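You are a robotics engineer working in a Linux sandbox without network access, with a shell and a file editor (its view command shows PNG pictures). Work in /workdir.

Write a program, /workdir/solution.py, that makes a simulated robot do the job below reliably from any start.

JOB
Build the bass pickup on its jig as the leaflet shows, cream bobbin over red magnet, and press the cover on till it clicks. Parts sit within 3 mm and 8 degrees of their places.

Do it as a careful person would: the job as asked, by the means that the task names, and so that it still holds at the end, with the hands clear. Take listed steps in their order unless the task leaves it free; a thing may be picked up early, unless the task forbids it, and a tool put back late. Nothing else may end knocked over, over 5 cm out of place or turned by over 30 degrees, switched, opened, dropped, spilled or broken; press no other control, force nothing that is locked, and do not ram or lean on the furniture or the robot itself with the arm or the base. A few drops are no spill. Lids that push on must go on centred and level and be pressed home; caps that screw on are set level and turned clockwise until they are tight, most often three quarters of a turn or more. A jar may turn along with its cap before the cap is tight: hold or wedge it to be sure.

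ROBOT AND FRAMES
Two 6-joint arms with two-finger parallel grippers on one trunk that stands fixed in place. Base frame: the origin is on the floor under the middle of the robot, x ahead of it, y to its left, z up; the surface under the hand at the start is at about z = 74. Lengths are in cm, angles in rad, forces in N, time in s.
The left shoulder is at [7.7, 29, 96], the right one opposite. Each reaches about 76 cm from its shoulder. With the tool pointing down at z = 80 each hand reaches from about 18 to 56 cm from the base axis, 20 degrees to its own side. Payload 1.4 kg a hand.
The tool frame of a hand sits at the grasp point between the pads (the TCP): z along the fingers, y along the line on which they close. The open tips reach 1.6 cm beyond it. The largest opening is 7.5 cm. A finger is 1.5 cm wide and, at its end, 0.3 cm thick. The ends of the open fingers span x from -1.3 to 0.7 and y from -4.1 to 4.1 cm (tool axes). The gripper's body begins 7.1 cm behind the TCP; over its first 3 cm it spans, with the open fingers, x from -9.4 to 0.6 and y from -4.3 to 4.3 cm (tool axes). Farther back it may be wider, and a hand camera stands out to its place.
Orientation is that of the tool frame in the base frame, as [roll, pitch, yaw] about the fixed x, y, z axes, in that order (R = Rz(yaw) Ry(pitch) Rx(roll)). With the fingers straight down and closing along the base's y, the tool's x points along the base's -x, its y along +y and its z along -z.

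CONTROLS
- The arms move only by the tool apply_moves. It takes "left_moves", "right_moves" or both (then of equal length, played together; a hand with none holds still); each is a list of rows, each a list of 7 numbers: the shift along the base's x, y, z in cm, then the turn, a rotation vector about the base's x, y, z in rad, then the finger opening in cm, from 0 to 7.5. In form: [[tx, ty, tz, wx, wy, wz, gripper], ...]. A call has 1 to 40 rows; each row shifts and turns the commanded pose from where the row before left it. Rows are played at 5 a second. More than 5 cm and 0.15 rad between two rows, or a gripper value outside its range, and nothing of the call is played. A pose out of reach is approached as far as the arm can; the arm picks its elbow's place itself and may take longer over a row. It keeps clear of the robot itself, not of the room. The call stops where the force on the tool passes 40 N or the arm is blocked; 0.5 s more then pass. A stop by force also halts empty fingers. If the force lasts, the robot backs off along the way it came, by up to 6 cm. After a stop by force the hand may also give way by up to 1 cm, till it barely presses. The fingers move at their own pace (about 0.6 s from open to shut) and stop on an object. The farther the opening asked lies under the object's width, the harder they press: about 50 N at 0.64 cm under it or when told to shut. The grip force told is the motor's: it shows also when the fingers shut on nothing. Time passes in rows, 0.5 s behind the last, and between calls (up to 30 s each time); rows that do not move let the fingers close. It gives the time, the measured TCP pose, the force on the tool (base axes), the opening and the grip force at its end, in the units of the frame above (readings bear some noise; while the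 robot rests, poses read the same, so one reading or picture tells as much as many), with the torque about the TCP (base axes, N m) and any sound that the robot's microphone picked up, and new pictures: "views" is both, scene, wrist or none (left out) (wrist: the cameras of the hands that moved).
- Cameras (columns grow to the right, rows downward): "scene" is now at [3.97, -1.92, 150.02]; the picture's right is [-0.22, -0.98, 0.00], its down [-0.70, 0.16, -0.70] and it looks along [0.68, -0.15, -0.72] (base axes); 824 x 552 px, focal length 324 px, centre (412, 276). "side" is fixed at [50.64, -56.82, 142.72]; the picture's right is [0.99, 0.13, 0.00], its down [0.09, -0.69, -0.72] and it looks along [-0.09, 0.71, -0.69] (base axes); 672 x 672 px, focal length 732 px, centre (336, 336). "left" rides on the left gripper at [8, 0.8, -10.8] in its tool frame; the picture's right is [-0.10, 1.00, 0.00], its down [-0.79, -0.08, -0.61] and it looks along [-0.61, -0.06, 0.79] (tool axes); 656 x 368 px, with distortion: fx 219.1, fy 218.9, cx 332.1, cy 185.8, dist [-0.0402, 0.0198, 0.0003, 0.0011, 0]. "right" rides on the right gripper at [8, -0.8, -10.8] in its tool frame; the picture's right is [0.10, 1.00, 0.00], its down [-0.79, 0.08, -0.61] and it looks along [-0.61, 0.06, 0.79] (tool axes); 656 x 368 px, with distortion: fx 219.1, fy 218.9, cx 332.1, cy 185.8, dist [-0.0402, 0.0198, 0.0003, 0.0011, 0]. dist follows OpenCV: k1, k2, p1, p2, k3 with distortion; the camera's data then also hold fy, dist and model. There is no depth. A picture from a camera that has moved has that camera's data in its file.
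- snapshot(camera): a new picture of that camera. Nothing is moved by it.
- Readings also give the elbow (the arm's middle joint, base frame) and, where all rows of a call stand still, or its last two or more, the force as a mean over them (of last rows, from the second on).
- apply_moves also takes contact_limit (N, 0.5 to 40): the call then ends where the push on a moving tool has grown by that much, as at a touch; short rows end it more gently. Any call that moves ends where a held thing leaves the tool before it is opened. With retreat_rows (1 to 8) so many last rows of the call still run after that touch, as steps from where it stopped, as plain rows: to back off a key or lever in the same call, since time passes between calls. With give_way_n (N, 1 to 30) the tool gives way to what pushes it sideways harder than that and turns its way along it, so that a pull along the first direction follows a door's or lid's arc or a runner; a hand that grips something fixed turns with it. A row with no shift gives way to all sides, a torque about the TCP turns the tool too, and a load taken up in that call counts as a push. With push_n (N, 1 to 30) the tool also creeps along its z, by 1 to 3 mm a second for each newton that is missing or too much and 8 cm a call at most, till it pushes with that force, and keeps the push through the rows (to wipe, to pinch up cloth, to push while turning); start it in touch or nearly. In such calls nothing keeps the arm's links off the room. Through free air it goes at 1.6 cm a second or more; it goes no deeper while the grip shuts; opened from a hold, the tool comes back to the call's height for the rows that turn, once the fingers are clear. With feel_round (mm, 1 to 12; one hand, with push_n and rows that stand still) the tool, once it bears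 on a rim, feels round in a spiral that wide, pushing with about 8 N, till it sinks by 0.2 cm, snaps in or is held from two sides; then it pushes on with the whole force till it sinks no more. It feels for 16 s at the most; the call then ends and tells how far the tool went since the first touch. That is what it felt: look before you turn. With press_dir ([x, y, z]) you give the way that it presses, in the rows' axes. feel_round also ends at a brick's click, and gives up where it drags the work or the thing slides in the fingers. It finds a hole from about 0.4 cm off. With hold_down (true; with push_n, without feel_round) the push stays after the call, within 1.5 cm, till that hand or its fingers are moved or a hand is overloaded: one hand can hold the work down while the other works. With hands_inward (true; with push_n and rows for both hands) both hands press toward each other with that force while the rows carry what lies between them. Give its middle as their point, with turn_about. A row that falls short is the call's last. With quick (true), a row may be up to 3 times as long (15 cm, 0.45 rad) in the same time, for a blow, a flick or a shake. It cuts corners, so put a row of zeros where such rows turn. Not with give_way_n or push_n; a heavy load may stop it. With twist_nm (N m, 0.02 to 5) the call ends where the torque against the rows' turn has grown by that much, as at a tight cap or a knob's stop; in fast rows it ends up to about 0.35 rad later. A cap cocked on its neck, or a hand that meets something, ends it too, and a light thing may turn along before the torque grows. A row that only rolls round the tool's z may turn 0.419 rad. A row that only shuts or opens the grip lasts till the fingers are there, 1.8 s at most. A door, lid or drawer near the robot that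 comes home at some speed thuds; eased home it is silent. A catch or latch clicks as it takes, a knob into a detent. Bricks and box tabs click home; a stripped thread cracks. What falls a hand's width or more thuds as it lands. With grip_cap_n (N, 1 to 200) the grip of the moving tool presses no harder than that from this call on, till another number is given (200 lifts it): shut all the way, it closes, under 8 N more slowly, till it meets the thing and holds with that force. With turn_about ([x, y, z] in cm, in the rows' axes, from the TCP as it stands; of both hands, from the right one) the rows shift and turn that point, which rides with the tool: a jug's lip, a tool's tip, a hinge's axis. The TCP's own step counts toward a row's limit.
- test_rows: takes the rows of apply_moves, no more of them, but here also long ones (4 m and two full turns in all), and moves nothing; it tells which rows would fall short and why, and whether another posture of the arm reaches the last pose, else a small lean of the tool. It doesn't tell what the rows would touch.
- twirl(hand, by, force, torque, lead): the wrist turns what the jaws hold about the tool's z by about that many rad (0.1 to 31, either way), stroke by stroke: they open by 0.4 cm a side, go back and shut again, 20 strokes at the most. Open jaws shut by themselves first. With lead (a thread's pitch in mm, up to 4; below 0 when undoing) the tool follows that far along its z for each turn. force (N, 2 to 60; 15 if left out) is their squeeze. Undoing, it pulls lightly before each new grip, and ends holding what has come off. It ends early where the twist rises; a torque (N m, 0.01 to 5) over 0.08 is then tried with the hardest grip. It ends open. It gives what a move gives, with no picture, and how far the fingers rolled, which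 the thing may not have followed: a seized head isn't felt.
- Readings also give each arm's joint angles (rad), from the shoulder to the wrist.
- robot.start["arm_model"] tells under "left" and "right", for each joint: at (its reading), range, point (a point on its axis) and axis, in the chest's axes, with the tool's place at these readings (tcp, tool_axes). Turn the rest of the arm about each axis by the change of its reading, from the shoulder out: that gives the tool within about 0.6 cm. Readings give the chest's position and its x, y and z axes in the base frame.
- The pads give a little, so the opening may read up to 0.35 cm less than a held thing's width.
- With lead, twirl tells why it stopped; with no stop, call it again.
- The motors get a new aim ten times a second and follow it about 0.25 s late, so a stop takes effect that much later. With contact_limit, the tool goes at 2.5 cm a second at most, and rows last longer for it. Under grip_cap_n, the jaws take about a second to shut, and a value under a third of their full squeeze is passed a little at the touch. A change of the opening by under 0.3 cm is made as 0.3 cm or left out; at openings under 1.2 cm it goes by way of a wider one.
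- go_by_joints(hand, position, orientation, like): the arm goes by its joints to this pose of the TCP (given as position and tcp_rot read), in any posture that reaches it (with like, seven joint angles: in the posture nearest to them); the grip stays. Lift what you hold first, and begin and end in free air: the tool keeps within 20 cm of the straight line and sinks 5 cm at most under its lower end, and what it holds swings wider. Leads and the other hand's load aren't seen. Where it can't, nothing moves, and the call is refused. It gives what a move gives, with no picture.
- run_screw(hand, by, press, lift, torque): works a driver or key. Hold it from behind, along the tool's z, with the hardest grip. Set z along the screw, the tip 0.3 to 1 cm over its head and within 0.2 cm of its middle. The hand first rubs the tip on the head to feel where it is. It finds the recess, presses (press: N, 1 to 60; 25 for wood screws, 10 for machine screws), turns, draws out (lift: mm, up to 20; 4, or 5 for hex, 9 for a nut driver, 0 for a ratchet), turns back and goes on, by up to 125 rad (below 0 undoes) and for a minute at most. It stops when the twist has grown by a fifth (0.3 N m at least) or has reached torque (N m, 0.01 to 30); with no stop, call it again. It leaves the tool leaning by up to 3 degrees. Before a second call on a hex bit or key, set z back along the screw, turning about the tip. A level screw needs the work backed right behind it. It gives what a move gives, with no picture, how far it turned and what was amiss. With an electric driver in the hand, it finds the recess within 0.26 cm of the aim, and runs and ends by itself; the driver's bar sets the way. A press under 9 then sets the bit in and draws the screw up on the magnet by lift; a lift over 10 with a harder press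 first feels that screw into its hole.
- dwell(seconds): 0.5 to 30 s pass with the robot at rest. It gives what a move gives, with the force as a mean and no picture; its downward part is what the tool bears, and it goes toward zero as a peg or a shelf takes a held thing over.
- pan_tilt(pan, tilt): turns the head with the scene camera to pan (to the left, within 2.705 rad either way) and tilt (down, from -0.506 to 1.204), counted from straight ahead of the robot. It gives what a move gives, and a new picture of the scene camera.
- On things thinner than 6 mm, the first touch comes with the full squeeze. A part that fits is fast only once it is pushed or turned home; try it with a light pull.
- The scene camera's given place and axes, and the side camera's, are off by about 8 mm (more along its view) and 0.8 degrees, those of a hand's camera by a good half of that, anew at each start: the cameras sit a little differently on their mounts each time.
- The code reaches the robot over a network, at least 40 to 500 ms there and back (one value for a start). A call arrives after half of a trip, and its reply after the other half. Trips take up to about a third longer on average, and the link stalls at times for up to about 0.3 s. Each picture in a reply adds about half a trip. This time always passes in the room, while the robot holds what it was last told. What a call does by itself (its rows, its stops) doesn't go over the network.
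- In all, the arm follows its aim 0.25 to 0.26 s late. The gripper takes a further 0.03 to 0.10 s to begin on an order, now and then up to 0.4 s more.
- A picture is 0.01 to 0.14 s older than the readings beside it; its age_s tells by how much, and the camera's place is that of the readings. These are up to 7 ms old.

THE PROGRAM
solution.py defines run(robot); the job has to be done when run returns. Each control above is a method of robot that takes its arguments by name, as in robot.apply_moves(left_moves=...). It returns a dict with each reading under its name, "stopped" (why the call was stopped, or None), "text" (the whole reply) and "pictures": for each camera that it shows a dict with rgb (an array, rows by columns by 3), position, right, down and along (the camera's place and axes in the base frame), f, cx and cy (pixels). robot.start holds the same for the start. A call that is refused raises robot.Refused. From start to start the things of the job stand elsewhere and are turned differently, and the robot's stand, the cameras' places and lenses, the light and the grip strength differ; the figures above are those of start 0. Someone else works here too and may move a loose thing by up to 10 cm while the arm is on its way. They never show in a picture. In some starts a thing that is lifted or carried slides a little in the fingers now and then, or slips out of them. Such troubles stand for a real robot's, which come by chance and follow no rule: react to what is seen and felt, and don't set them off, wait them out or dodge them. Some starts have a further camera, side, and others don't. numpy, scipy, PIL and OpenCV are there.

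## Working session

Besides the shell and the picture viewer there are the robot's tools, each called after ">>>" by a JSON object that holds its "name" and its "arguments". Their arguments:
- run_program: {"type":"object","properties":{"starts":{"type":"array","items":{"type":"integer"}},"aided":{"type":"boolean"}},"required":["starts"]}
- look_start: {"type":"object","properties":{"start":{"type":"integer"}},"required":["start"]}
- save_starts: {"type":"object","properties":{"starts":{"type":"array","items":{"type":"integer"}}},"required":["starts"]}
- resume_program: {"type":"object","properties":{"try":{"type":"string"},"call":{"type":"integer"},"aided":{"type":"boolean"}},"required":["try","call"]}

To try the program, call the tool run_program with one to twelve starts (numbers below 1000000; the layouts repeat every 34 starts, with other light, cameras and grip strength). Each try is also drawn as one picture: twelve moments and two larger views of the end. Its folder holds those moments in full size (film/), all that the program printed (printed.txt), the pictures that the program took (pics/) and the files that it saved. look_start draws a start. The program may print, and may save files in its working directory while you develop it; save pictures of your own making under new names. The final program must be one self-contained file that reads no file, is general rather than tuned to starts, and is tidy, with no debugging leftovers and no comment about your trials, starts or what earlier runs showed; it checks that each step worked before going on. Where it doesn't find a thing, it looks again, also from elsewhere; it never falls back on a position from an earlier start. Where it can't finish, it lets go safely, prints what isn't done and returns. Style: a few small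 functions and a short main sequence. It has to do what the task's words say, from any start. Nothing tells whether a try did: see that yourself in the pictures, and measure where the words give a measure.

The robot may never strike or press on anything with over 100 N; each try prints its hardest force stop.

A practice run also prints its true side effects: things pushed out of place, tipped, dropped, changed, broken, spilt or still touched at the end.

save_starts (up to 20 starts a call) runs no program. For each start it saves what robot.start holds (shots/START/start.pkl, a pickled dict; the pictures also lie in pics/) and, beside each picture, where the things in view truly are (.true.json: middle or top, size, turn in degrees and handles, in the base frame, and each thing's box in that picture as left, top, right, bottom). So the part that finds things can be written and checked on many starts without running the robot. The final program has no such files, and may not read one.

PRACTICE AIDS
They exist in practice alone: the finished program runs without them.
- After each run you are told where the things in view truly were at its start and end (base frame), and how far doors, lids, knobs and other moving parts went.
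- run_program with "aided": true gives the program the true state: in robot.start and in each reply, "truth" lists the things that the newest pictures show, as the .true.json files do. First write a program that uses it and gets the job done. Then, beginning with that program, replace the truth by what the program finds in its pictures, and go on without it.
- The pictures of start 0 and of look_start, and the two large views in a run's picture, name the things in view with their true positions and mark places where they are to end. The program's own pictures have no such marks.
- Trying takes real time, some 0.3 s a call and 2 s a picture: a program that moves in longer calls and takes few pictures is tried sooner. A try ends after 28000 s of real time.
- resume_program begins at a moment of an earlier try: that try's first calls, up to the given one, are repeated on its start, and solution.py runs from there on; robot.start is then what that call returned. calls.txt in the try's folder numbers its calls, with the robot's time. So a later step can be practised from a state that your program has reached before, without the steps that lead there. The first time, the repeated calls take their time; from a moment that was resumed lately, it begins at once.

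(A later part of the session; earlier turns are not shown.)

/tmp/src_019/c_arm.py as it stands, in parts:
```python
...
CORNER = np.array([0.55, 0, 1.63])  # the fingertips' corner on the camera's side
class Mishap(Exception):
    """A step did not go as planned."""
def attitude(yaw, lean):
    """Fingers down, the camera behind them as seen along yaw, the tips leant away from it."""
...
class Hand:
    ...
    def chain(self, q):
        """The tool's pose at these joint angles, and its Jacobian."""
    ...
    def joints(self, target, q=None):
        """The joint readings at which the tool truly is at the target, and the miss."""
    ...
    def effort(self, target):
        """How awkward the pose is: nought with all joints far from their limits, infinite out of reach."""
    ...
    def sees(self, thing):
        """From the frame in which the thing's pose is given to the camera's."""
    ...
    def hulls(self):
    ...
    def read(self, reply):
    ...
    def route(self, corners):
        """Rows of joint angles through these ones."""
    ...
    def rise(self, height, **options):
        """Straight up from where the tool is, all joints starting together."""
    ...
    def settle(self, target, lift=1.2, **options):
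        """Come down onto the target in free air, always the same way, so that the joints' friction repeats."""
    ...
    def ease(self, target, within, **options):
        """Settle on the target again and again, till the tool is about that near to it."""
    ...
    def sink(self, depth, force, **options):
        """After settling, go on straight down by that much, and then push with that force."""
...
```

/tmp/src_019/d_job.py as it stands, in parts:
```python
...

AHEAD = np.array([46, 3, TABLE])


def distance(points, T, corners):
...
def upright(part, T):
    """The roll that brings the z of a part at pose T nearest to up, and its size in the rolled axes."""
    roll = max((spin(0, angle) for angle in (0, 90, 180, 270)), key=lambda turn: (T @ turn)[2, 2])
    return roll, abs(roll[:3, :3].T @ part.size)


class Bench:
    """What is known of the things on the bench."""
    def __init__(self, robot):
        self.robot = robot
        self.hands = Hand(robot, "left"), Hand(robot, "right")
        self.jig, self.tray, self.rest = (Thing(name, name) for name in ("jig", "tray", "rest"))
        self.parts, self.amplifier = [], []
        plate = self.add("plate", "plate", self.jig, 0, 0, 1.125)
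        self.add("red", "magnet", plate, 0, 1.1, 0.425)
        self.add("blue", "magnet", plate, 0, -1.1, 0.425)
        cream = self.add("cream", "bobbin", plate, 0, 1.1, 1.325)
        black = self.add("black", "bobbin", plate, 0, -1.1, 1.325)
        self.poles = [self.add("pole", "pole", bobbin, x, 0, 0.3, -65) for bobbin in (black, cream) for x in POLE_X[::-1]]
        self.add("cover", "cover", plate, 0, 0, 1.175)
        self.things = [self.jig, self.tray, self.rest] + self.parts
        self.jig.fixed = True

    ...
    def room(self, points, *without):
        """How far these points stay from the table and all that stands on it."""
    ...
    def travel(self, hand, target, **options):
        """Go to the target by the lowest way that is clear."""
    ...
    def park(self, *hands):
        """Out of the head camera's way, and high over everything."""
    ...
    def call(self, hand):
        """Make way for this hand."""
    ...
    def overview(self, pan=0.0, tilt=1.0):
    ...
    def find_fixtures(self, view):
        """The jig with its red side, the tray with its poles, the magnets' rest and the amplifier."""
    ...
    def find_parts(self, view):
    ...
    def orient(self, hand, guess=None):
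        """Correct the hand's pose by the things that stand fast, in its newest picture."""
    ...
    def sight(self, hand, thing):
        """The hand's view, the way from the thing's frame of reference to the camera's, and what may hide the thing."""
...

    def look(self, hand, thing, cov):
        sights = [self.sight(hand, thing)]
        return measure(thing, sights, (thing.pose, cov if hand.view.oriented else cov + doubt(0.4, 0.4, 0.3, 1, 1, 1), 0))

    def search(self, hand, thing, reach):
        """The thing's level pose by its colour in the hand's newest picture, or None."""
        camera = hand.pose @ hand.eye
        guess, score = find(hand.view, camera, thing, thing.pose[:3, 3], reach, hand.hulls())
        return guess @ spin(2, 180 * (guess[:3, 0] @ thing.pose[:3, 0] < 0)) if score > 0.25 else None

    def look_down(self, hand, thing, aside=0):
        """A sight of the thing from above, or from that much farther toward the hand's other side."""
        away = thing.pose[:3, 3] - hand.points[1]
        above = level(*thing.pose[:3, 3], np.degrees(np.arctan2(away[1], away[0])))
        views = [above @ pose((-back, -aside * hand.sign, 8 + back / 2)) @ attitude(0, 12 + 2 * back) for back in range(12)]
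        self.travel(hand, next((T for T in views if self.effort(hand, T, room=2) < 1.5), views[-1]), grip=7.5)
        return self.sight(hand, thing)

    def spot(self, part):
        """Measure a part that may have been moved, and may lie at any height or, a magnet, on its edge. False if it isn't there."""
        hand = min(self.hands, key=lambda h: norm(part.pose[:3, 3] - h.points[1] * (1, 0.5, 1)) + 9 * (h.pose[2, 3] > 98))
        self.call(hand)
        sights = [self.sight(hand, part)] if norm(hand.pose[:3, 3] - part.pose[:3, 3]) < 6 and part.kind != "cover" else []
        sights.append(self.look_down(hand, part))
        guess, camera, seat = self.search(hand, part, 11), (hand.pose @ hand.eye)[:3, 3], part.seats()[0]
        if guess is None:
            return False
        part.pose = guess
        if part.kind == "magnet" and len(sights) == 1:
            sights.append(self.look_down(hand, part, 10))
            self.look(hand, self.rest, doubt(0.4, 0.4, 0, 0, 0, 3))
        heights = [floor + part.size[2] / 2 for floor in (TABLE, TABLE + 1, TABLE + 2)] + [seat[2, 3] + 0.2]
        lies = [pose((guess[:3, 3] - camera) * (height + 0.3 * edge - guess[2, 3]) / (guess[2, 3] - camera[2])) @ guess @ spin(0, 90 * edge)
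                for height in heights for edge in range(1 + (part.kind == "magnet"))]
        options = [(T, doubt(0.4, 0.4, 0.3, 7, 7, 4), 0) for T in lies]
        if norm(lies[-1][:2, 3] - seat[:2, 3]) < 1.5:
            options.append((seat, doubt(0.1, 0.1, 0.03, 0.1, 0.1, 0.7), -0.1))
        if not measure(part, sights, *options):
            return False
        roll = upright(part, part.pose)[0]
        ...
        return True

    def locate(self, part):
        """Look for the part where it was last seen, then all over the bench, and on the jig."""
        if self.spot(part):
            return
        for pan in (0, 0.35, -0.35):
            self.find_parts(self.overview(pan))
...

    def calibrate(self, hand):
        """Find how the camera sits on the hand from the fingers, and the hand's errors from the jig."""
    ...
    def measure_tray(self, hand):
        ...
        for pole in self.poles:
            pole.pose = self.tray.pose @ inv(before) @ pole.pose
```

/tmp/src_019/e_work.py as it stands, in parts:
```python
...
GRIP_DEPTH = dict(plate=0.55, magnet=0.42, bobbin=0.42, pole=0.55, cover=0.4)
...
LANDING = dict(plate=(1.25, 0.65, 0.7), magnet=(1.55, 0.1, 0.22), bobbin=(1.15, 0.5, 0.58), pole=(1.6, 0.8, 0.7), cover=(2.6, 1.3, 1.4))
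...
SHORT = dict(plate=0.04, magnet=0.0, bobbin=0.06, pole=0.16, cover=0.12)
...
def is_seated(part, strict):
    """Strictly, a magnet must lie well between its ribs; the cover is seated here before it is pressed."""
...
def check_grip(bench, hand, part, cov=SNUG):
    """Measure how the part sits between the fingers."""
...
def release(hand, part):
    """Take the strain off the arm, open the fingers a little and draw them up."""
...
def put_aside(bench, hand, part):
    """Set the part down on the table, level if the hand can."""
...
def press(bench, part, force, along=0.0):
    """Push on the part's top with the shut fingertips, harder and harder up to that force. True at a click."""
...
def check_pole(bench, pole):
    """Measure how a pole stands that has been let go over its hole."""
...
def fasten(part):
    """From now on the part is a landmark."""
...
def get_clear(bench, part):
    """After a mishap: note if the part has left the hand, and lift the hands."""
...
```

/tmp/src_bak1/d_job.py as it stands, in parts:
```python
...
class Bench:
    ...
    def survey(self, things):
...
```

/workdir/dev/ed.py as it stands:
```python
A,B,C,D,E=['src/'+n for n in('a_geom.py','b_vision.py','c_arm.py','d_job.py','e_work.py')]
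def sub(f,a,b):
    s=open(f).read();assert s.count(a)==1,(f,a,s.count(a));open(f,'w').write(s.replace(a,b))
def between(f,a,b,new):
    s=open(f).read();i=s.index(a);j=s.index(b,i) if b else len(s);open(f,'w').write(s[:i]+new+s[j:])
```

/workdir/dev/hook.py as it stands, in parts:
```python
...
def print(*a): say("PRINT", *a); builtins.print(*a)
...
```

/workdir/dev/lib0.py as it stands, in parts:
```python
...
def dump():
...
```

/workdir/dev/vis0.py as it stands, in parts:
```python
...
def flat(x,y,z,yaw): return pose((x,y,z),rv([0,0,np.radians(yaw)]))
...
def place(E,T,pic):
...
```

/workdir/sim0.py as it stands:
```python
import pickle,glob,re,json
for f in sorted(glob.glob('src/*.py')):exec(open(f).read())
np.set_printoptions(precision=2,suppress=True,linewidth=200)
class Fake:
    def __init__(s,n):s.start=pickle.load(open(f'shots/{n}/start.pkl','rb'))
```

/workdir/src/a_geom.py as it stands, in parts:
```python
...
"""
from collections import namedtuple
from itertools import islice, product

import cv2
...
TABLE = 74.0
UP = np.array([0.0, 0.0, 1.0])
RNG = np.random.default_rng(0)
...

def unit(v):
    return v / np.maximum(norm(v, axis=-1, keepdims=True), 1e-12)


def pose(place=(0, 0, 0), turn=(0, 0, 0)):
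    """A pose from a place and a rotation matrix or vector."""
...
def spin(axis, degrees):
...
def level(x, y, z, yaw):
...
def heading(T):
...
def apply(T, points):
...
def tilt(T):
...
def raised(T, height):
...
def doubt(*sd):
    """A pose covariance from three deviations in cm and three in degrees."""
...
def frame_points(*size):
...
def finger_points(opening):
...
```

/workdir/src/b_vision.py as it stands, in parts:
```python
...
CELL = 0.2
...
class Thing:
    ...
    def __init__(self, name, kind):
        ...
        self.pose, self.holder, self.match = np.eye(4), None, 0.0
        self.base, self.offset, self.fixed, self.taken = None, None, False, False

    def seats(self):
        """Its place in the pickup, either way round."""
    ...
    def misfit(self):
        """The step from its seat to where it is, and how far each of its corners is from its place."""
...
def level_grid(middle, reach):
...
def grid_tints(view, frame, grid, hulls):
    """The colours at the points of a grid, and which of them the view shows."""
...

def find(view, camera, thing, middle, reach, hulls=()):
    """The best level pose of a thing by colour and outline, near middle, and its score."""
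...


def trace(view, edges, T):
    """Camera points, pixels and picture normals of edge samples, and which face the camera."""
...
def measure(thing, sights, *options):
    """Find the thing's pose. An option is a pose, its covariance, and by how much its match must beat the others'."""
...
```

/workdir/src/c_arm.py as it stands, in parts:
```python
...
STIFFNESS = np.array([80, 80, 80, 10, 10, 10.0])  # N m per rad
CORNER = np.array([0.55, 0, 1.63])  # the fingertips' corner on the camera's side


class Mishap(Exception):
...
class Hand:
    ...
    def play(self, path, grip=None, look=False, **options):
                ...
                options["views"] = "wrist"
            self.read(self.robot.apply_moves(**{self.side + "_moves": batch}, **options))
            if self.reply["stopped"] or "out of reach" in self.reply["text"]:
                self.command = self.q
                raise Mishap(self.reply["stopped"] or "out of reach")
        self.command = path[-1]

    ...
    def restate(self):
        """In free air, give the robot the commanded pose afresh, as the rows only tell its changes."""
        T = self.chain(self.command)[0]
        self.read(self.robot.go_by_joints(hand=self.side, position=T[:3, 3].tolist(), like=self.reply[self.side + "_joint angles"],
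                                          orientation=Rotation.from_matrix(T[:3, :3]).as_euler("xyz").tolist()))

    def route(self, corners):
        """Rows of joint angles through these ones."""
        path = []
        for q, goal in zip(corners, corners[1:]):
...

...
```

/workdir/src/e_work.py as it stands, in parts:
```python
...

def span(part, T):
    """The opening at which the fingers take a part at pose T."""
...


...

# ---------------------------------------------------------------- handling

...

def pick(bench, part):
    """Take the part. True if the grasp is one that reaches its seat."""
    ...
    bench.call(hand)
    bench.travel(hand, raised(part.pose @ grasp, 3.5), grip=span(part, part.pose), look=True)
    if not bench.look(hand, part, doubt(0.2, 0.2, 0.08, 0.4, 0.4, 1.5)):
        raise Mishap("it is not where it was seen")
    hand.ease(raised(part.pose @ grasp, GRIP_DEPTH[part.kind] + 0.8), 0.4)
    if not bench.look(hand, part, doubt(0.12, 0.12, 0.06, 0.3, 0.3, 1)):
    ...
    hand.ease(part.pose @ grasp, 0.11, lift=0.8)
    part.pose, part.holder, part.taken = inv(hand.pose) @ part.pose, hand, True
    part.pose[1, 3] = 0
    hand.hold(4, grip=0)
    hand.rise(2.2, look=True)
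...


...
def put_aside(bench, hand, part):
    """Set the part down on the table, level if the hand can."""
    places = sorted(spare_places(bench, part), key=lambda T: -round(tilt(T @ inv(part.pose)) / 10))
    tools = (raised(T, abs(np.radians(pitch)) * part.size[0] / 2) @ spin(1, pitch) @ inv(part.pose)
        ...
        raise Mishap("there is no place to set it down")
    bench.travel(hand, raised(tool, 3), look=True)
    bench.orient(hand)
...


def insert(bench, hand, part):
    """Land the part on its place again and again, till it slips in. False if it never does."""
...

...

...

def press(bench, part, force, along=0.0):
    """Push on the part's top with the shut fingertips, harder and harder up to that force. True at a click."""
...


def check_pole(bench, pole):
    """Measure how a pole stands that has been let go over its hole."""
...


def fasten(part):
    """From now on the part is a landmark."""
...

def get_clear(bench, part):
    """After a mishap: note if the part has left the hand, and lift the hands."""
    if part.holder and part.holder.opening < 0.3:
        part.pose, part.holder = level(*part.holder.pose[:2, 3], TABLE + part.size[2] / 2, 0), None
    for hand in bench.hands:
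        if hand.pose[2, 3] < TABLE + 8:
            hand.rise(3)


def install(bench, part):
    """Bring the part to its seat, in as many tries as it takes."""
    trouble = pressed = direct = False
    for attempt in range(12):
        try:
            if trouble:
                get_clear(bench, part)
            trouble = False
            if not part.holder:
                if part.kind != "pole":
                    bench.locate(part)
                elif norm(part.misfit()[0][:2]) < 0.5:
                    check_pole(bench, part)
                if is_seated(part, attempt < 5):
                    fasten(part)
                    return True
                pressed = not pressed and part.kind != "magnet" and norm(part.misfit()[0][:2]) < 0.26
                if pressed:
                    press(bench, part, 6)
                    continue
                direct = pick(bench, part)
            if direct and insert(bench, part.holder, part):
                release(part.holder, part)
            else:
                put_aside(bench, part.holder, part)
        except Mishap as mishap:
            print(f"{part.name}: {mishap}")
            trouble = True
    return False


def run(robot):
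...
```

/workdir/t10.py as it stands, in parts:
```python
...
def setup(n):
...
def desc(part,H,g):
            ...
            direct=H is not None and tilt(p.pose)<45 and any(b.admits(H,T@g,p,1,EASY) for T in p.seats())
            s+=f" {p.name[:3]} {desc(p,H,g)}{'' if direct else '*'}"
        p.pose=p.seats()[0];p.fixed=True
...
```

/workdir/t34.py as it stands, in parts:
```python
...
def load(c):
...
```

View /workdir/m0.png

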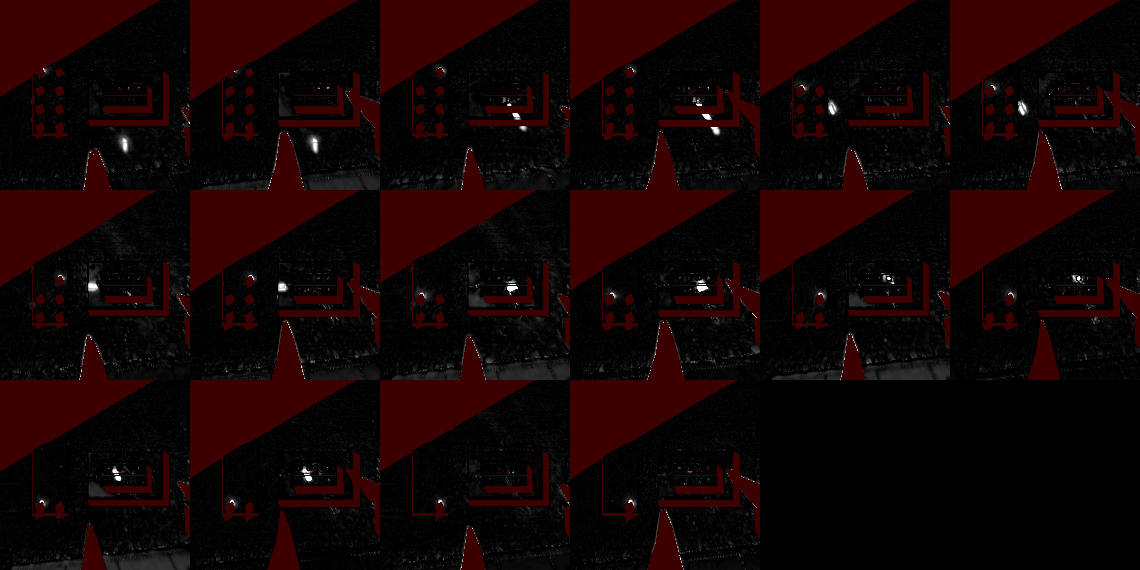

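```bash
cd /workdir && cat > t35.py <<'E'
exec(open('t10.py').read().split("if __name__")[0])
b=setup(12)
for p in b.parts[:5]:p.pose=p.seats()[0];p.fixed=True
H=b.hands[1];H.bias[3]=-.06
def drape(b):
    grid=level_grid(b.jig.pose[:3,3]*(1,1,0)+(-2,-6,TABLE),19)
    for t in b.things:
        if t.fixed and t.kind!='pole' or t is b.tray:
            over=(abs(apply(inv(t.pose),grid)[...,:2])<t.size[:2]/2).all(-1)
            grid[over,2]=np.maximum(grid[over,2],t.pose[2,3]+t.size[2]/2)
    return grid+.5*UP
g=drape(b);ims=[];tot=0
for x,y,z,yaw,lean in eval(sys.argv[1]):
    T=pose(b.jig.pose[:3,3]+(x,y,z))@attitude(yaw,lean);H.pose=T
    print(b.effort(H,T),(T@H.eye)[:3,3],np.degrees(H.joints(T)[0]).round(), b.effort(H,pose((2.5,1.5,0))@T))
    t,s=grid_tints(H.view,H.sees(b.jig),g,b.hulls(H,None));tot=tot+s
    ims.append(np.dstack([s*200,s*200,s*(100+(g[...,2]-74)*30)]).astype(np.uint8))
ims.append(np.array([(0,0,255),(0,160,255),(0,200,0),(200,200,0),(255,255,255),(255,255,255)],np.uint8)[tot])
cv2.imwrite('m0.png',cv2.resize(np.hstack([i[::-1,::-1] for i in ims]),None,fx=1.3,fy=1.3,interpolation=0))
E
python3 t35.py "[(-10,-3,13,15,5),(4,-8,13,85,15),(3,-3,14,-35,20),(7,-1,15,30,28)]"
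```

```text
1.1203860797269551 [35.04 -7.04 98.04] [34. 51. 53. 74. 92. 18.] inf
inf [ 57.33 -19.59  96.33] [ 22.  70.  18.  82.  77. -62.] inf
inf [46.85  1.84 96.38] [ 29.  69.  18.  79. 108.  61.] inf
inf [50.34 -8.73 95.74] [27. 79. 18. 73. 89. -3.] inf
```

View /workdir/m0.png

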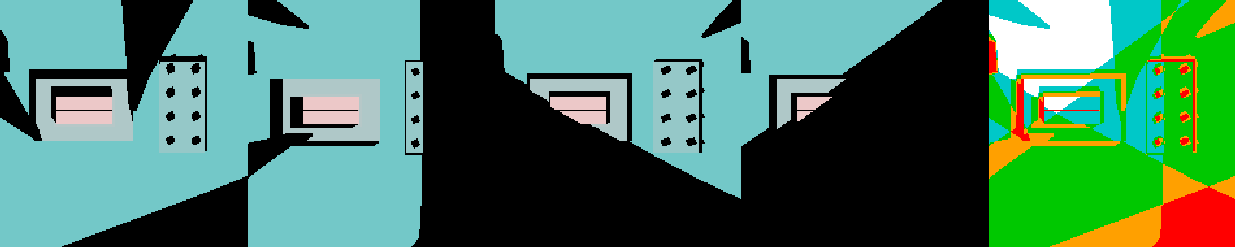

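```bash
cd /workdir && cat > t36.py <<'E'
exec(open('t35.py').read().split("g=drape")[0])
g=drape(b)[::2,::2];C=[]
w=np.exp(-.5*(((g[...,0]-54.5)/7)**2+((g[...,1]+5)/9)**2))+.08*(g[...,0]<66)
w=w*(1+6*(g[...,2]>78))
for H in b.hands:
  H.bias[3]=-.06
  for x,y,z,yaw,lean in product((-12,-8,-4,0,4),(-12,-8,-4,0,4,8),(9,12,15),(-90,-60,-30,0,30,60,90),(0,15,30)):
    T=pose(b.jig.pose[:3,3]+(x,y,z))@attitude(yaw,lean);H.pose=T
    if H.effort(pose((2,-1.5*H.sign,0))@T)>4 or b.effort(H,T,room=2)>1.5:continue
    t,s=grid_tints(H.view,H.sees(b.jig),g,b.hulls(H,None))
    cam=(T@H.eye)[:3,3];C.append(((H.side[0],x,y,z,yaw,lean),s*np.minimum(1,24/norm(g-cam,axis=-1)),cam))
pickle.dump((g,w,C),open('/tmp/cov.pkl','wb'));print(len(C))
E
time python3 t36.py; cat > t37.py <<'E'
import pickle,numpy as np,cv2
g,w,C=pickle.load(open('/tmp/cov.pkl','rb'));ims=[]
for hands,n in(('r',3),('r',4),('lr',4)):
    K=[c for c in C if c[0][0] in hands]
    def score(S):
        tot=sum(c[1] for c in S);pen=sum(np.exp(-(np.linalg.norm(a[2]-b[2])/8)**2) for a in S for b in S if a is not b)
        return (w*(1-np.exp(-1.0*tot))).sum()/w.sum()-.02*pen
    S=[]
    for i in range(n):S.append(max(K,key=lambda c:score(S+[c])))
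    for r in range(2):
        for i in range(n):S[i]=max(K,key=lambda c:score(S[:i]+S[i+1:]+[c]))
    tot=sum(1*(c[1]>0) for c in S);print(hands,round(score(S),3),[(c[0],c[2].round()) for c in S],[round(w[tot==k].sum()/w.sum(),3) for k in range(3)])
    ims.append(np.array([(0,0,255),(0,160,255),(0,200,0),(200,200,0),(255,255,255),(255,255,255)],np.uint8)[tot][::-1,::-1])
cv2.imwrite('m0.png',cv2.resize(np.hstack(ims),None,fx=3,fy=3,interpolation=0))
E
python3 t37.py
```

```text
823
r 0.841 [(('r', -8, -4, 12, -30, 15), array([36., -0., 95.])), (('r', 0, -12, 9, 90, 30), array([ 54., -25.,  89.])), (('r', -4, -8, 15, 30, 15), array([ 41., -15.,  98.]))] [np.float64(0.024), np.float64(0.103), np.float64(0.196)]
r 0.894 [(('r', -8, -4, 12, -30, 15), array([36., -0., 95.])), (('r', 0, -12, 9, 90, 30), array([ 54., -25.,  89.])), (('r', -4, -12, 15, 30, 15), array([ 41., -19.,  98.])), (('r', -8, -4, 12, -30, 15), array([36., -0., 95.]))] [np.float64(0.021), np.float64(0.059), np.float64(0.119)]
lr 0.904 [(('r', -8, -4, 12, -30, 15), array([36., -0., 95.])), (('r', 0, -12, 9, 90, 30), array([ 54., -25.,  89.])), (('l', -4, 8, 12, -90, 30), array([50., 19., 92.])), (('r', -8, -12, 12, 30, 30), array([ 35., -20.,  92.]))] [np.float64(0.017), np.float64(0.031), np.float64(0.131)]
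real	0m49.476s
user	0m48.114s
sys	0m0.304s
```

View /workdir/m0.png

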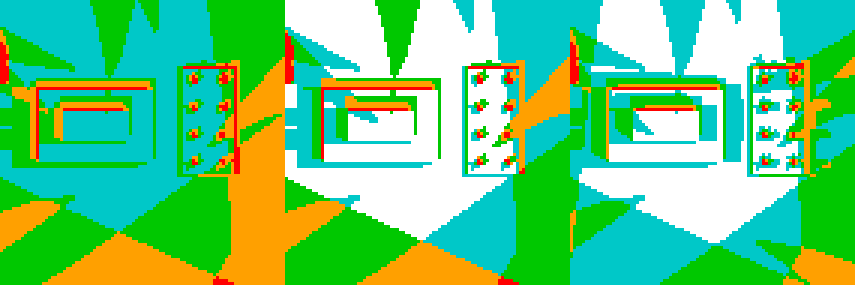

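```bash
cd /workdir && grep -B3 "left the tool" runs/018_start6/trace.txt | cut -c1-150 | head; cat > /tmp/ed2.py <<'E'
exec(open('dev/ed.py').read())
sub(B,"self.base, self.offset, self.fixed, self.taken = None, None, False, False",
      "self.base, self.offset, self.fixed, self.taken, self.before = None, None, False, False, None")
sub(B,'''def find(view, camera, thing''','''def differences(grid, old, new):
    """How much the colours about each point of the grid differ between two lists of like sights."""
    total = count = 0
    for pair in zip(old, new):
        (was, shown), (now, seen) = (grid_tints(view, frame, grid, hulls) for view, frame, hulls in pair)
        leeway = 0.2 * cv2.morphologyEx(was, cv2.MORPH_GRADIENT, np.ones((3, 3)))
        total += np.minimum(norm(np.maximum(abs(now - was) - leeway, 0), axis=-1), 0.3) * (shown & seen)
        count += shown & seen
    return cv2.GaussianBlur(total / (count + 0.7), (0, 0), 0.4 / CELL)


def find(view, camera, thing''')
# arms
sub(C,'''            self.read(self.robot.apply_moves(**{self.side + "_moves": batch}, **options))
''','''            try:
                self.read(self.robot.apply_moves(**{self.side + "_moves": batch}, **options))
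            except self.robot.Refused as refusal:
                raise Mishap(refusal) from None
''')
between(C,"        T = self.chain(self.command)[0]\n        self.read(self.robot.go_by","    def route(",'''        T = self.chain(self.command)[0]
        with suppress(self.robot.Refused):
            self.read(self.robot.go_by_joints(hand=self.side, position=T[:3, 3].tolist(),
                                              orientation=Rotation.from_matrix(T[:3, :3]).as_euler("xyz").tolist(),
                                              like=self.reply[self.side + "_joint angles"]))

''')
sub(A,"from collections import namedtuple\n","from collections import namedtuple\nfrom contextlib import suppress\n")
# bench
sub(D,'''    roll = max((spin(0, angle) for angle in (0, 90, 180, 270)), key=lambda turn: (T @ turn)[2, 2])
''','''    rolls = [spin(0, angle) for angle in (0, 90, 180, 270)] + [spin(1, 90), spin(1, -90)]
    roll = max(rolls, key=lambda turn: (T @ turn)[2, 2])
''')
sub(D,"self.parts, self.amplifier = [], []","self.parts, self.amplifier, self.surveyed = [], [], None")
between(D,"    def look(self, hand","    def search(",'''    def look(self, hand, thing, cov):
        """Measure the thing in the hand's picture, about where it is taken to be."""
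        sights, wide = [self.sight(hand, thing)], cov + doubt(0.4, 0.4, 0.3, 1, 1, 1)
        return (measure(thing, sights, (thing.pose, cov if hand.view.oriented else wide, 0))
                or thing.kind != "pole" and measure(thing, sights, (thing.pose, 3 * wide, 0)))

''')
between(D,"    def look_down(","        guess, camera, seat =",'''    def viewpoint(self, hand, thing, aside=0):
        """The cost and the pose of the hand's best view of the thing from above, or from farther toward the other hand."""
        away = thing.pose[:3, 3] - hand.points[1]
        above = level(*thing.pose[:3, 3], np.degrees(np.arctan2(away[1], away[0])))
        views = {back: above @ pose((-back, -aside * hand.sign, 8 + back / 2)) @ attitude(0, 12 + 2 * back)
                 for back in range(11, -1, -1)}
        return min(((self.effort(hand, T, room=2) + 0.5 * back, T) for back, T in views.items()), key=first)

    def look_from(self, hand, tool, thing):
        self.travel(hand, tool, grip=7.5)
        return self.sight(hand, thing)

    def near_sights(self, hand, part):
        """Call the hand; one that has just let go of the part has a close sight of it."""
        self.call(hand)
        return [self.sight(hand, part)] if norm(hand.pose[:3, 3] - part.pose[:3, 3]) < 6 and part.kind != "cover" else []

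    def spot(self, part):
        """Measure a part that may have been moved, and may lie at any height or on its edge. False if it isn't there."""
        hand = min(self.hands, key=lambda h: self.viewpoint(h, part)[0] + 2 * (h.pose[2, 3] > 98))
        sights = self.near_sights(hand, part) + [self.look_from(hand, self.viewpoint(hand, part)[1], part)]
''')
sub(D,"sights.append(self.look_down(hand, part, 10))","sights.append(self.look_from(hand, self.viewpoint(hand, part, 10)[1], part))")
sub(D,'''        options = [(T, doubt(0.4, 0.4, 0.3, 7, 7, 4), 0) for T in lies]
''','''        options = [(T, doubt(0.4, 0.4, 0.3, 7, 7, 4), 0) for T in lies] + [(lies[0], doubt(0.4, 0.4, 0.06, 0.2, 0.2, 4), -0.1)]
''')
between(D,"    def locate(self","        if self.spot(part):\n            return\n        for pan",'''    def survey(self, pole):
        """Sights of the jig and all round it."""
        hand = self.hands[1]
        sights = self.near_sights(hand, pole) if pole.taken else self.call(hand) or []
        self.surveyed = [self.look_from(hand, pose(self.jig.pose[:3, 3] + place) @ attitude(yaw, lean), pole)
                         for *place, yaw, lean in SURVEY]
        return self.surveyed + sights

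    def surface(self):
        """A grid of the places about the jig at which a pole may come to lie."""
        grid = level_grid(np.r_[0.7 * self.jig.pose[:2, 3] + 0.3 * self.tray.pose[:2, 3], TABLE + 0.5], 22)
        for thing in self.things:
            if thing.fixed and thing.kind != "pole":
                over = (abs(apply(inv(thing.pose), grid)[..., :2]) < thing.size[:2] / 2).all(-1)
                grid[over, 2] = thing.pose[2, 3] + thing.size[2] / 2 + 0.5
        return grid

    def spot_pole(self, pole, sights):
        """Measure a pole in its hole or its socket, else where the bench has changed since it stood there."""
        (socket, old), seat, cov = pole.before, pole.seats()[0], doubt(0.06, 0.06, 0.12, 1.5, 1.5, 0)
        measure(pole, sights, (socket, cov, 0), *[(raised(seat, height), cov, 0.05 * height) for height in (0, 0.4, 0.8)])
        if pole.match > 0.4:
            return True
        old = [(view, frame, hulls + [0.8 * apply(frame @ socket, 1.5 * pole.hull)]) for view, frame, hulls in old]
        lies = [pose((0, 0, 0.4 - sunk)) @ spin(2, heading(seat)) for sunk in (0, 0.55, 1.2)]
        lies += [spin(2, yaw) @ spin(1, 90) for yaw in range(0, 180, 20)]
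        grid, options = self.surface(), []
        change = differences(grid, old, sights)
        for _ in range(3):
            at = np.unravel_index(change.argmax(), change.shape)
            options += [(pose(grid[at]) @ T, doubt(0.25, 0.25, 0.08, 3, 3, 8 * (tilt(T) > 45)), -2 * change[at]) for T in lies]
            change[norm(grid[..., :2] - grid[at][:2], axis=-1) < 0.8] = 0
        return measure(pole, sights, *options)

    def locate_pole(self, pole):
        """Note how the bench looks while the pole is in the tray; after that, find it. Any free hole may become its own."""
        if pole.before is None:
            pole.before = pole.pose, self.surveyed or self.survey(pole)
        elif not self.spot_pole(pole, self.survey(pole)):
            raise Mishap("it is nowhere to be seen")
        for other in self.poles:
            if not other.fixed and norm(other.seats()[0][:3, 3] - pole.pose[:3, 3]) < 0.4:
                pole.base, pole.offset, other.base, other.offset = other.base, other.offset, pole.base, pole.offset

    def locate(self, part):
        """Look for the part where it was last seen, then all over the bench, and on the jig."""
        if part.kind == "pole":
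            return self.locate_pole(part)
''')
sub(D,"AHEAD = np.array([46, 3, TABLE])\n","AHEAD = np.array([46, 3, TABLE])\nSURVEY = [(0, -12, 9, 90, 30), (-4, -8, 15, 30, 15), (-8, -4, 12, -30, 15)]  # the right hand's place from the jig, yaw and lean\n")
sub(A,"def unit(v):",'''def first(items):
    return items[0]


def unit(v):''')
between(E,"def span(","# ---------------------------------------------------------------- handling",'''def is_toppled(part, T):
    return part.kind == "pole" and tilt(T) > 45


def span(part, grasp):
    """The opening at which the fingers go over the part."""
    width = np.ptp(apply(inv(grasp), part.hull)[:, 1])
    return 6.0 if part.kind == "cover" else min(width, part.size[1] + 1) + 1


def grasps(part, T, askew):
    """Poses of the tool in the frame of a part at pose T, each with its cost, the best first."""
    roll, size = upright(part, T)
    height = size[2] / 2 - GRIP_DEPTH[part.kind]
    if part.kind == "cover":  # too far off to be spanned from the side: the fingertips go into two opposite holes
        return [(abs(lean - 39) / 10, pose((0, 0, height)) @ attitude(turn + diagonal, lean) @ pose(-CORNER))
                for lean, diagonal, turn in product((38, 43, 33, 48, 28), (-20.6, 20.6), (90, -90))]
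    holds = [(0, 0, 0)]  # along the part, skew and cant
    if is_toppled(part, T):  # only a hold near its end lets it be stood up
        height, holds = -0.27, [(-0.4, 0, 0)] + [(0, skew, 0) for skew in range(-42, 43, 14)]
    elif part.kind != "pole":
        slants = [(0, 0)] + askew * [(0, 12), (0, -12), (0, 24), (0, -24), *product((20, -20), (12, -12))]
        holds = [(along, *slant) for along in [0, 0.6, -0.6, 1.2, -1.2, 1.8, -1.8] + [2.6, -2.6] * askew for slant in slants]
    elif askew:
        holds = [(0, skew, 0) for skew in range(-75, 91, 15)]
    options = [(abs(lean - 32) / 12 + abs(along) + abs(skew) / (25 if part.kind == "pole" else 6) + abs(cant) / 4,
                roll @ spin(2, turn) @ pose((along, 0, height)) @ spin(0, cant) @ attitude(skew, lean) @ pose(-CORNER))
               for turn, lean, (along, skew, cant) in product((0, 180), [*range(-10, 50, 5), 42.5], holds)]
    return sorted(options, key=first)


def set_down_effort(bench, hand, part, tool, room=0.8):
    """How awkward it is to set the part down with the tool there; infinite if the fingertips would reach the table first."""
    return bench.effort(hand, tool, part, room) if apply(tool, TIPS)[:, 2].min() > TABLE + 0.12 * (part.kind == "pole") else np.inf


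def choose(bench, part, T, goals, askew=False):
    """The cost, the hand and the grasp of the best way to carry the part from pose T to one of the goals."""
    best, touched = (np.inf, None, None), [part] + [part.base] * (part.kind != "pole")
    for (cost, grasp), hand in product(grasps(part, T, askew), bench.hands):
        tool, cost = T @ grasp, cost + 0.3 * (hand.side == "left")
        if cost > best[0]:
            continue
        fingers = np.maximum(apply(tool, finger_points(span(part, grasp))), (-99, -99, TABLE + 0.2))
        cost += 0.5 * bench.effort(hand, tool, part) if bench.room(fingers, *touched) > 0.1 else np.inf
        if cost < best[0]:
            cost += min((extra + set_down_effort(bench, hand, part, goal @ grasp) for extra, goal in goals), default=np.inf)
            best = min(best, (cost, hand, grasp), key=first)
    return best


def spare_places(bench, part):
    """Two free places on the table where the right hand can take the part."""
    margin, tool = frame_points(part.size[0] + 2, part.size[1] + 4, 0.1), attitude(0, 45) @ pose(-CORNER)
    steps = sorted(product(range(11, 26, 2), range(-10, 10, 2)), key=lambda step: np.hypot(step[0] - 15, step[1] - 1))
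    spots = (bench.jig.pose @ level(y, x, part.size[2] / 2 - 1, heading(part.offset)) for x, y in steps)
    free = (T for T in spots if bench.room(apply(raised(T, 0.3), margin), part) > 0.25
            and min(bench.effort(bench.hands[1], T @ spin(2, turn) @ tool, part, 1.2) for turn in (0, 180)) < 1)
    return list(islice(free, 2))


def spare_poses(part, places):
    """Ways to set the part down there, each with its cost.

    A magnet on its edge goes down aslant, to fall flat. A toppled pole is stood up, or else laid ready for that.
    """
    T, lies = part.holder.pose @ part.pose if part.holder else part.pose, [(0, np.eye(4))]
    if part.kind == "magnet" and (part.holder.opening < 0.85 if part.holder else tilt(T) > 45):
        lies = [(0, pose((0, 0, 0.4)) @ spin(0, roll)) for roll in (48, -48, 132, -132)]
    elif is_toppled(part, T):
        lies = [(0, level(0, 0, 0.07, yaw) @ spin(1, pitch) @ spin(0, flip))
                for yaw, pitch, flip in product((85, 100), (10, -10), (0, 180))]
        lies += [(6, level(0, 0, -0.42, yaw) @ spin(1, 90)) for yaw in (-30, 60)]
    return [(cost, place @ spin(2, turn) @ lie) for place, turn, (cost, lie) in product(places, (0, 180), lies)]


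def plan(bench, part):
    """A hand, a grasp, and whether they bring the part to its seat or only to a spare place.

    A magnet always goes by way of a spare place, where a hand sees it and the jig together.
    """
    seats, cost = [(0, T) for T in part.seats()], np.inf
    if tilt(part.pose) < 45 and (part.taken or part.kind != "magnet"):
        cost, hand, grasp = choose(bench, part, part.pose, seats)
    places = spare_places(bench, part) if cost > 2.5 else []
    if places:
        there, *way = choose(bench, part, part.pose, spare_poses(part, places), part.kind in ("magnet", "pole"))
        if 1.5 + 0.3 * there + min(choose(bench, part, places[0], seats)[0], 30) < cost:
            return *way, False
    if cost == np.inf:
        raise Mishap("no grasp reaches it")
    return hand, grasp, True


''')
sub(C,"CORNER = np.array([0.55, 0, 1.63])  # the fingertips' corner on the camera's side\n",
 "CORNER = np.array([0.55, 0, 1.63])  # the fingertips' corner on the camera's side\nTIPS = np.array([CORNER, CORNER * (-1, 1, 1)])\n")
sub(E,"grip=span(part, part.pose), look=True)","grip=span(part, grasp), look=True)")
sub(E,'''    part.pose, part.holder, part.taken = inv(hand.pose) @ part.pose, hand, True
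    part.pose[1, 3] = 0
''','''    part.pose, part.holder, part.taken = squared(part, inv(hand.pose) @ part.pose), hand, True
''')
sub(E,"hand.ease(raised(part.pose @ grasp, GRIP_DEPTH[part.kind] + 0.8), 0.4)","hand.ease(raised(part.pose @ grasp, GRIP_DEPTH[part.kind] + 0.8 + 0.2 * is_toppled(part, part.pose)), 0.4)")
sub(E,"def pick(bench, part):",'''def squared(part, T):
    """Shutting fingers bring a part at pose T midway between them, and turn it till it lies flat on their pads."""
    axis = max(np.r_[T[:3, :3].T, -T[:3, :3].T], key=lambda v: v[1])
    turn = unit(np.cross(axis, (0, 1, 0))) * np.arccos(min(axis[1], 1)) * (part.kind != "cover")
    T = pose(CORNER, turn) @ pose(-CORNER) @ T
    return pose((0, -T[1, 3], 0)) @ T


def pick(bench, part):''')
between(E,"    places = sorted(spare_places(bench","    bench.travel(hand, raised(tool, 3), look",'''    tools = [(cost + abs(pitch) / 2, raised(T, abs(np.radians(pitch)) * part.size[0] / 2) @ spin(1, pitch) @ inv(part.pose))
             for cost, T in spare_poses(part, spare_places(bench, part)) for pitch in (0, 8, -8, 20, -20, 35, -35)]
    ways = [(cost - tilt(tool) / 30 + set_down_effort(bench, hand, part, tool, 0.4), tool) for cost, tool in tools]
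    cost, tool = min(ways, key=first, default=(np.inf, None))
    if cost == np.inf:
        raise Mishap("there is no place to set it down")
''')
between(E,"def insert(","def press(",'''def hover(bench, hand, part, aim, aside):
    """Settle over the part's seat till the picture shows it that far aside. False if it never does."""
    for tolerance in (0.06, 0.07, 0.09, 0.12, 0.2):
        hand.settle(aim(LANDING[part.kind][0], aside), look=True)
        check_grip(bench, hand, part)
        if hand.view.oriented and norm(part.misfit()[0][:2] - aside) < tolerance:
            return True
    return False


def insert(bench, hand, part):
    """Land the part on its place again and again, till it slips in. False if it never does."""
    side = np.argmin([bench.effort(hand, T @ inv(part.pose), part, 0.4) for T in part.seats()])

    def aim(height, aside=(0, 0)):
        return pose((*aside, height)) @ part.seats()[side] @ inv(part.pose)

    def well_held():
        too_deep = part.kind == "magnet" and apply(inv(part.pose), CORNER)[2] < -0.25
        return bench.effort(hand, aim(0), part, 0.4) < 7 and not too_deep

    if not well_held():
        return False
    high, low, home = LANDING[part.kind]
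    bench.travel(hand, aim(high + 1.5), look=True)
    check_grip(bench, hand, part)
    hand.settle(aim(high + 0.6))
    lead = -SHORT[part.kind] * unit(hand.pose[:2, 3] - hand.points[1, :2])
    for attempt in range(8):
        if not well_held():
            break
        if not hover(bench, hand, part, aim, lead + RNG.normal(0, min(0.03 * attempt, 0.1), 2)):
            continue
        hand.sink(max(part.misfit()[0][2] - low, 0.2), 2, look=True)
        if not bench.orient(hand):
            continue
        step, corners = part.misfit()
        if corners[:, 2].max() < home and norm(step[:2]) < 0.5 and (part.kind != "magnet" or abs(corners[:, 1]).max() < 0.1):
            return True
        if part.kind == "magnet":
            lead = np.clip(lead - 0.5 * step[:2], -0.2, 0.2)
    hand.rise(2)
    return False


''')
between(E,"def check_pole(","def fasten(","")
between(E,"def get_clear(",None,'''def get_clear(bench, part):
    """After a mishap: note if the part has left the hand, and lift the hands."""
    hand = part.holder
    if hand and hand.opening < 0.3:
        part.pose, part.holder = level(*hand.pose[:2, 3], TABLE + part.size[2] / 2, 0), None
    for hand in bench.hands:
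        if hand.pose[2, 3] < TABLE + 8:
            hand.rise(3)


def install(bench, part):
    """Bring the part to its seat, in as many tries as it takes."""
    trouble = pressed = direct = False
    for attempt in range(16):
        try:
            if trouble:
                get_clear(bench, part)
            trouble = False
            if not part.holder:
                bench.locate(part)
                if is_seated(part, attempt < 5):
                    return fasten(part)
                pressed = not pressed and part.kind != "magnet" and tilt(part.pose) < 15 and norm(part.misfit()[0][:2]) < 0.26
                if pressed:
                    press(bench, part, 6)
                    continue
                direct = pick(bench, part)
            if direct and insert(bench, part.holder, part):
                release(part.holder, part)
            else:
                put_aside(bench, part.holder, part)
        except Mishap as mishap:
            print(f"{part.name}: {mishap}; trying again")
            trouble = True
    raise Mishap(f"the {part.name} does not go into its place")


def prepare(bench):
    """Find the things with the head, from another angle if need be, and calibrate both hands on the jig."""
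    left, right = bench.hands
    for pan in (0, 0.3, -0.3):
        with suppress(Mishap):
            view = bench.overview(pan)
            bench.find_fixtures(view)
            bench.find_parts(view)
            if min(bench.jig.match, bench.tray.match) > 0.25 and bench.calibrate(right) and bench.measure_tray(right):
                if bench.calibrate(left):
                    return
    raise Mishap("the jig and the tray can't be made out")


def snap_home(bench, cover):
    """Press the cover on till it clicks: in the middle, else toward its ends."""
    for along in (0, 2, -2, 0):
        try:
            if press(bench, cover, 28, along):
                return
        except Mishap as mishap:
            print(f"cover: {mishap}; trying again")
            get_clear(bench, cover)
        if any(hand.clicked for hand in bench.hands):
            return
    raise Mishap("the cover is on, but no click was heard")


def withdraw(bench):
    """Set down whatever is still held, and take the hands away."""
    for part in bench.parts:
        with suppress(Mishap):
            if part.holder:
                get_clear(bench, part)
            if part.holder:
                put_aside(bench, part.holder, part)
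    for hand in bench.hands:
        with suppress(Mishap):
            bench.park(hand)


def run(robot):
    bench = Bench(robot)
    try:
        prepare(bench)
        for part in bench.parts:
            install(bench, part)
        snap_home(bench, bench.parts[-1])
        print("The pickup is built and its cover has clicked.")
    except Mishap as mishap:
        print(f"Not done: {mishap}. Not in place:", ", ".join(part.name for part in bench.parts if not part.fixed) or "nothing")
    withdraw(bench)
''')
sub(D,'''            pole.pose = self.tray.pose @ inv(before) @ pole.pose
''','''            pole.pose = self.tray.pose @ inv(before) @ pole.pose
        return self.tray.fixed
''')
E
python3 /tmp/ed2.py
cat > t30.py <<'E'
exec(open('t10.py').read().split("if __name__")[0])
rng=np.random.default_rng(int(sys.argv[1])+100*int(sys.argv[3]))
for n in range(int(sys.argv[1]),34,int(sys.argv[2])):
    b=setup(n);s='';t0=time.time()
    for H in b.hands:H.bias[:6]=rng.normal(0,1,6)*[.02,.006,.008,.03,.03,.03];H.bias[3]+=float(sys.argv[4]);H.bias[6:]=rng.normal(0,1,3)*[.5,.5,.1]
    for p in b.parts:
        if p.kind=='pole' and p not in (b.poles[0],b.poles[7]):p.pose=p.seats()[0];continue
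        s+=f" {p.name[:3]}"
        for k in range(3):
            try:H,g,direct=plan(b,p)
            except Mishap:s+=' NONE';break
            s+=' '+desc(p,H,g).split('/')[0]
            if direct:s+=f"[{min(b.effort(H,T@g,p) for T in p.seats()):.1f}]".replace('[0.0]','');break
            P=spare_places(b,p)
            if min(set_down_effort(b,H,p,T@g,.4) for c,T in spare_poses(p,P))>99:s+=' NOPLACE';break
            p.pose=P[0];p.taken=True;s+=f">"
        else:s+=' LOOP'
        p.pose=p.seats()[0];p.fixed=True
    print(n,s,round(time.time()-t0),flush=True)
E
python3 - <<'E'
import glob,re,numpy as np
for f in sorted(glob.glob('/workdir/runs/01[789]_start*/trace.txt')):
    L=[l for l in open(f) if ' cal ' in l]
    if len(L)>=6:print(f[14:-10],[re.findall(r'\[([^\]]*)\]',L[k])[2].split()[3] for k in(2,5)],end=' | ')
E
```

```text
[93 253s]   l blue 0.60#0 [0.65/142 dh 0.17] d 0.05/0.1 at[56.65 11.9  74.24] 88 0
[97 263s]   l blue* 0.53#0 [0.67/138 dh 0.16] d 0.07/0.5 
[97 263s] pick blue open 1.05 corner [ 1.16 -0.   -0.12]
[98 265s]   ! apply_moves stopped in row 5 (left hand): the held thing left the tool; the commanded pose is now the measured one stopped in row 5 (lef
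[98 265s] put_aside MISHAP stopped in row 5 (left hand): the held thing left the tool; the commanded pose is now the measured one
[98 265s] PRINT blue: stopped in row 5 (left hand): the held thing left the tool; the commanded pose is now the measured one
017_start0 ['6.26', '-50.22'] | 017_start10 ['31.25', '-25.98'] | 017_start15 ['-24.85', '44.25'] | 017_start16 ['17.03', '61.43'] | 017_start2 ['7.68', '-33.48'] | 017_start26 ['21.93', '-23.27'] | 017_start28 ['-3.18', '25.96'] | 017_start3 ['-47.25', '47.5'] | 017_start6 ['-52.05', '-10.48'] | 017_start7 ['21.17', '39.7'] | 018_start1 ['-45.22', '31.1'] | 018_start12 ['-9.14', '-23.44'] | 018_start16 ['17.36', '61.18'] | 018_start18 ['-14.74', '0.'] | 018_start2 ['8.47', '-36.27'] | 018_start21 ['57.', '53.24'] | 018_start4 ['-85.92', '-34.03'] | 018_start5 ['13.98', '0.'] | 018_start6 ['-52.22', '-10.1'] | 018_start9 ['14.97', '-30.28'] | 019_start12 ['-9.87', '-22.23'] | 019_start16 ['17.81', '62.8'] | 019_start18 ['-13.83', '0.'] | 019_start21 ['57.66', '52.55'] | 019_start4 ['-86.', '-34.27'] | 019_start5 ['13.14', '0.'] | 019_start6 ['-51.41', '-9.53'] | 019_start9 ['15.45', '-31.63'] | 
```

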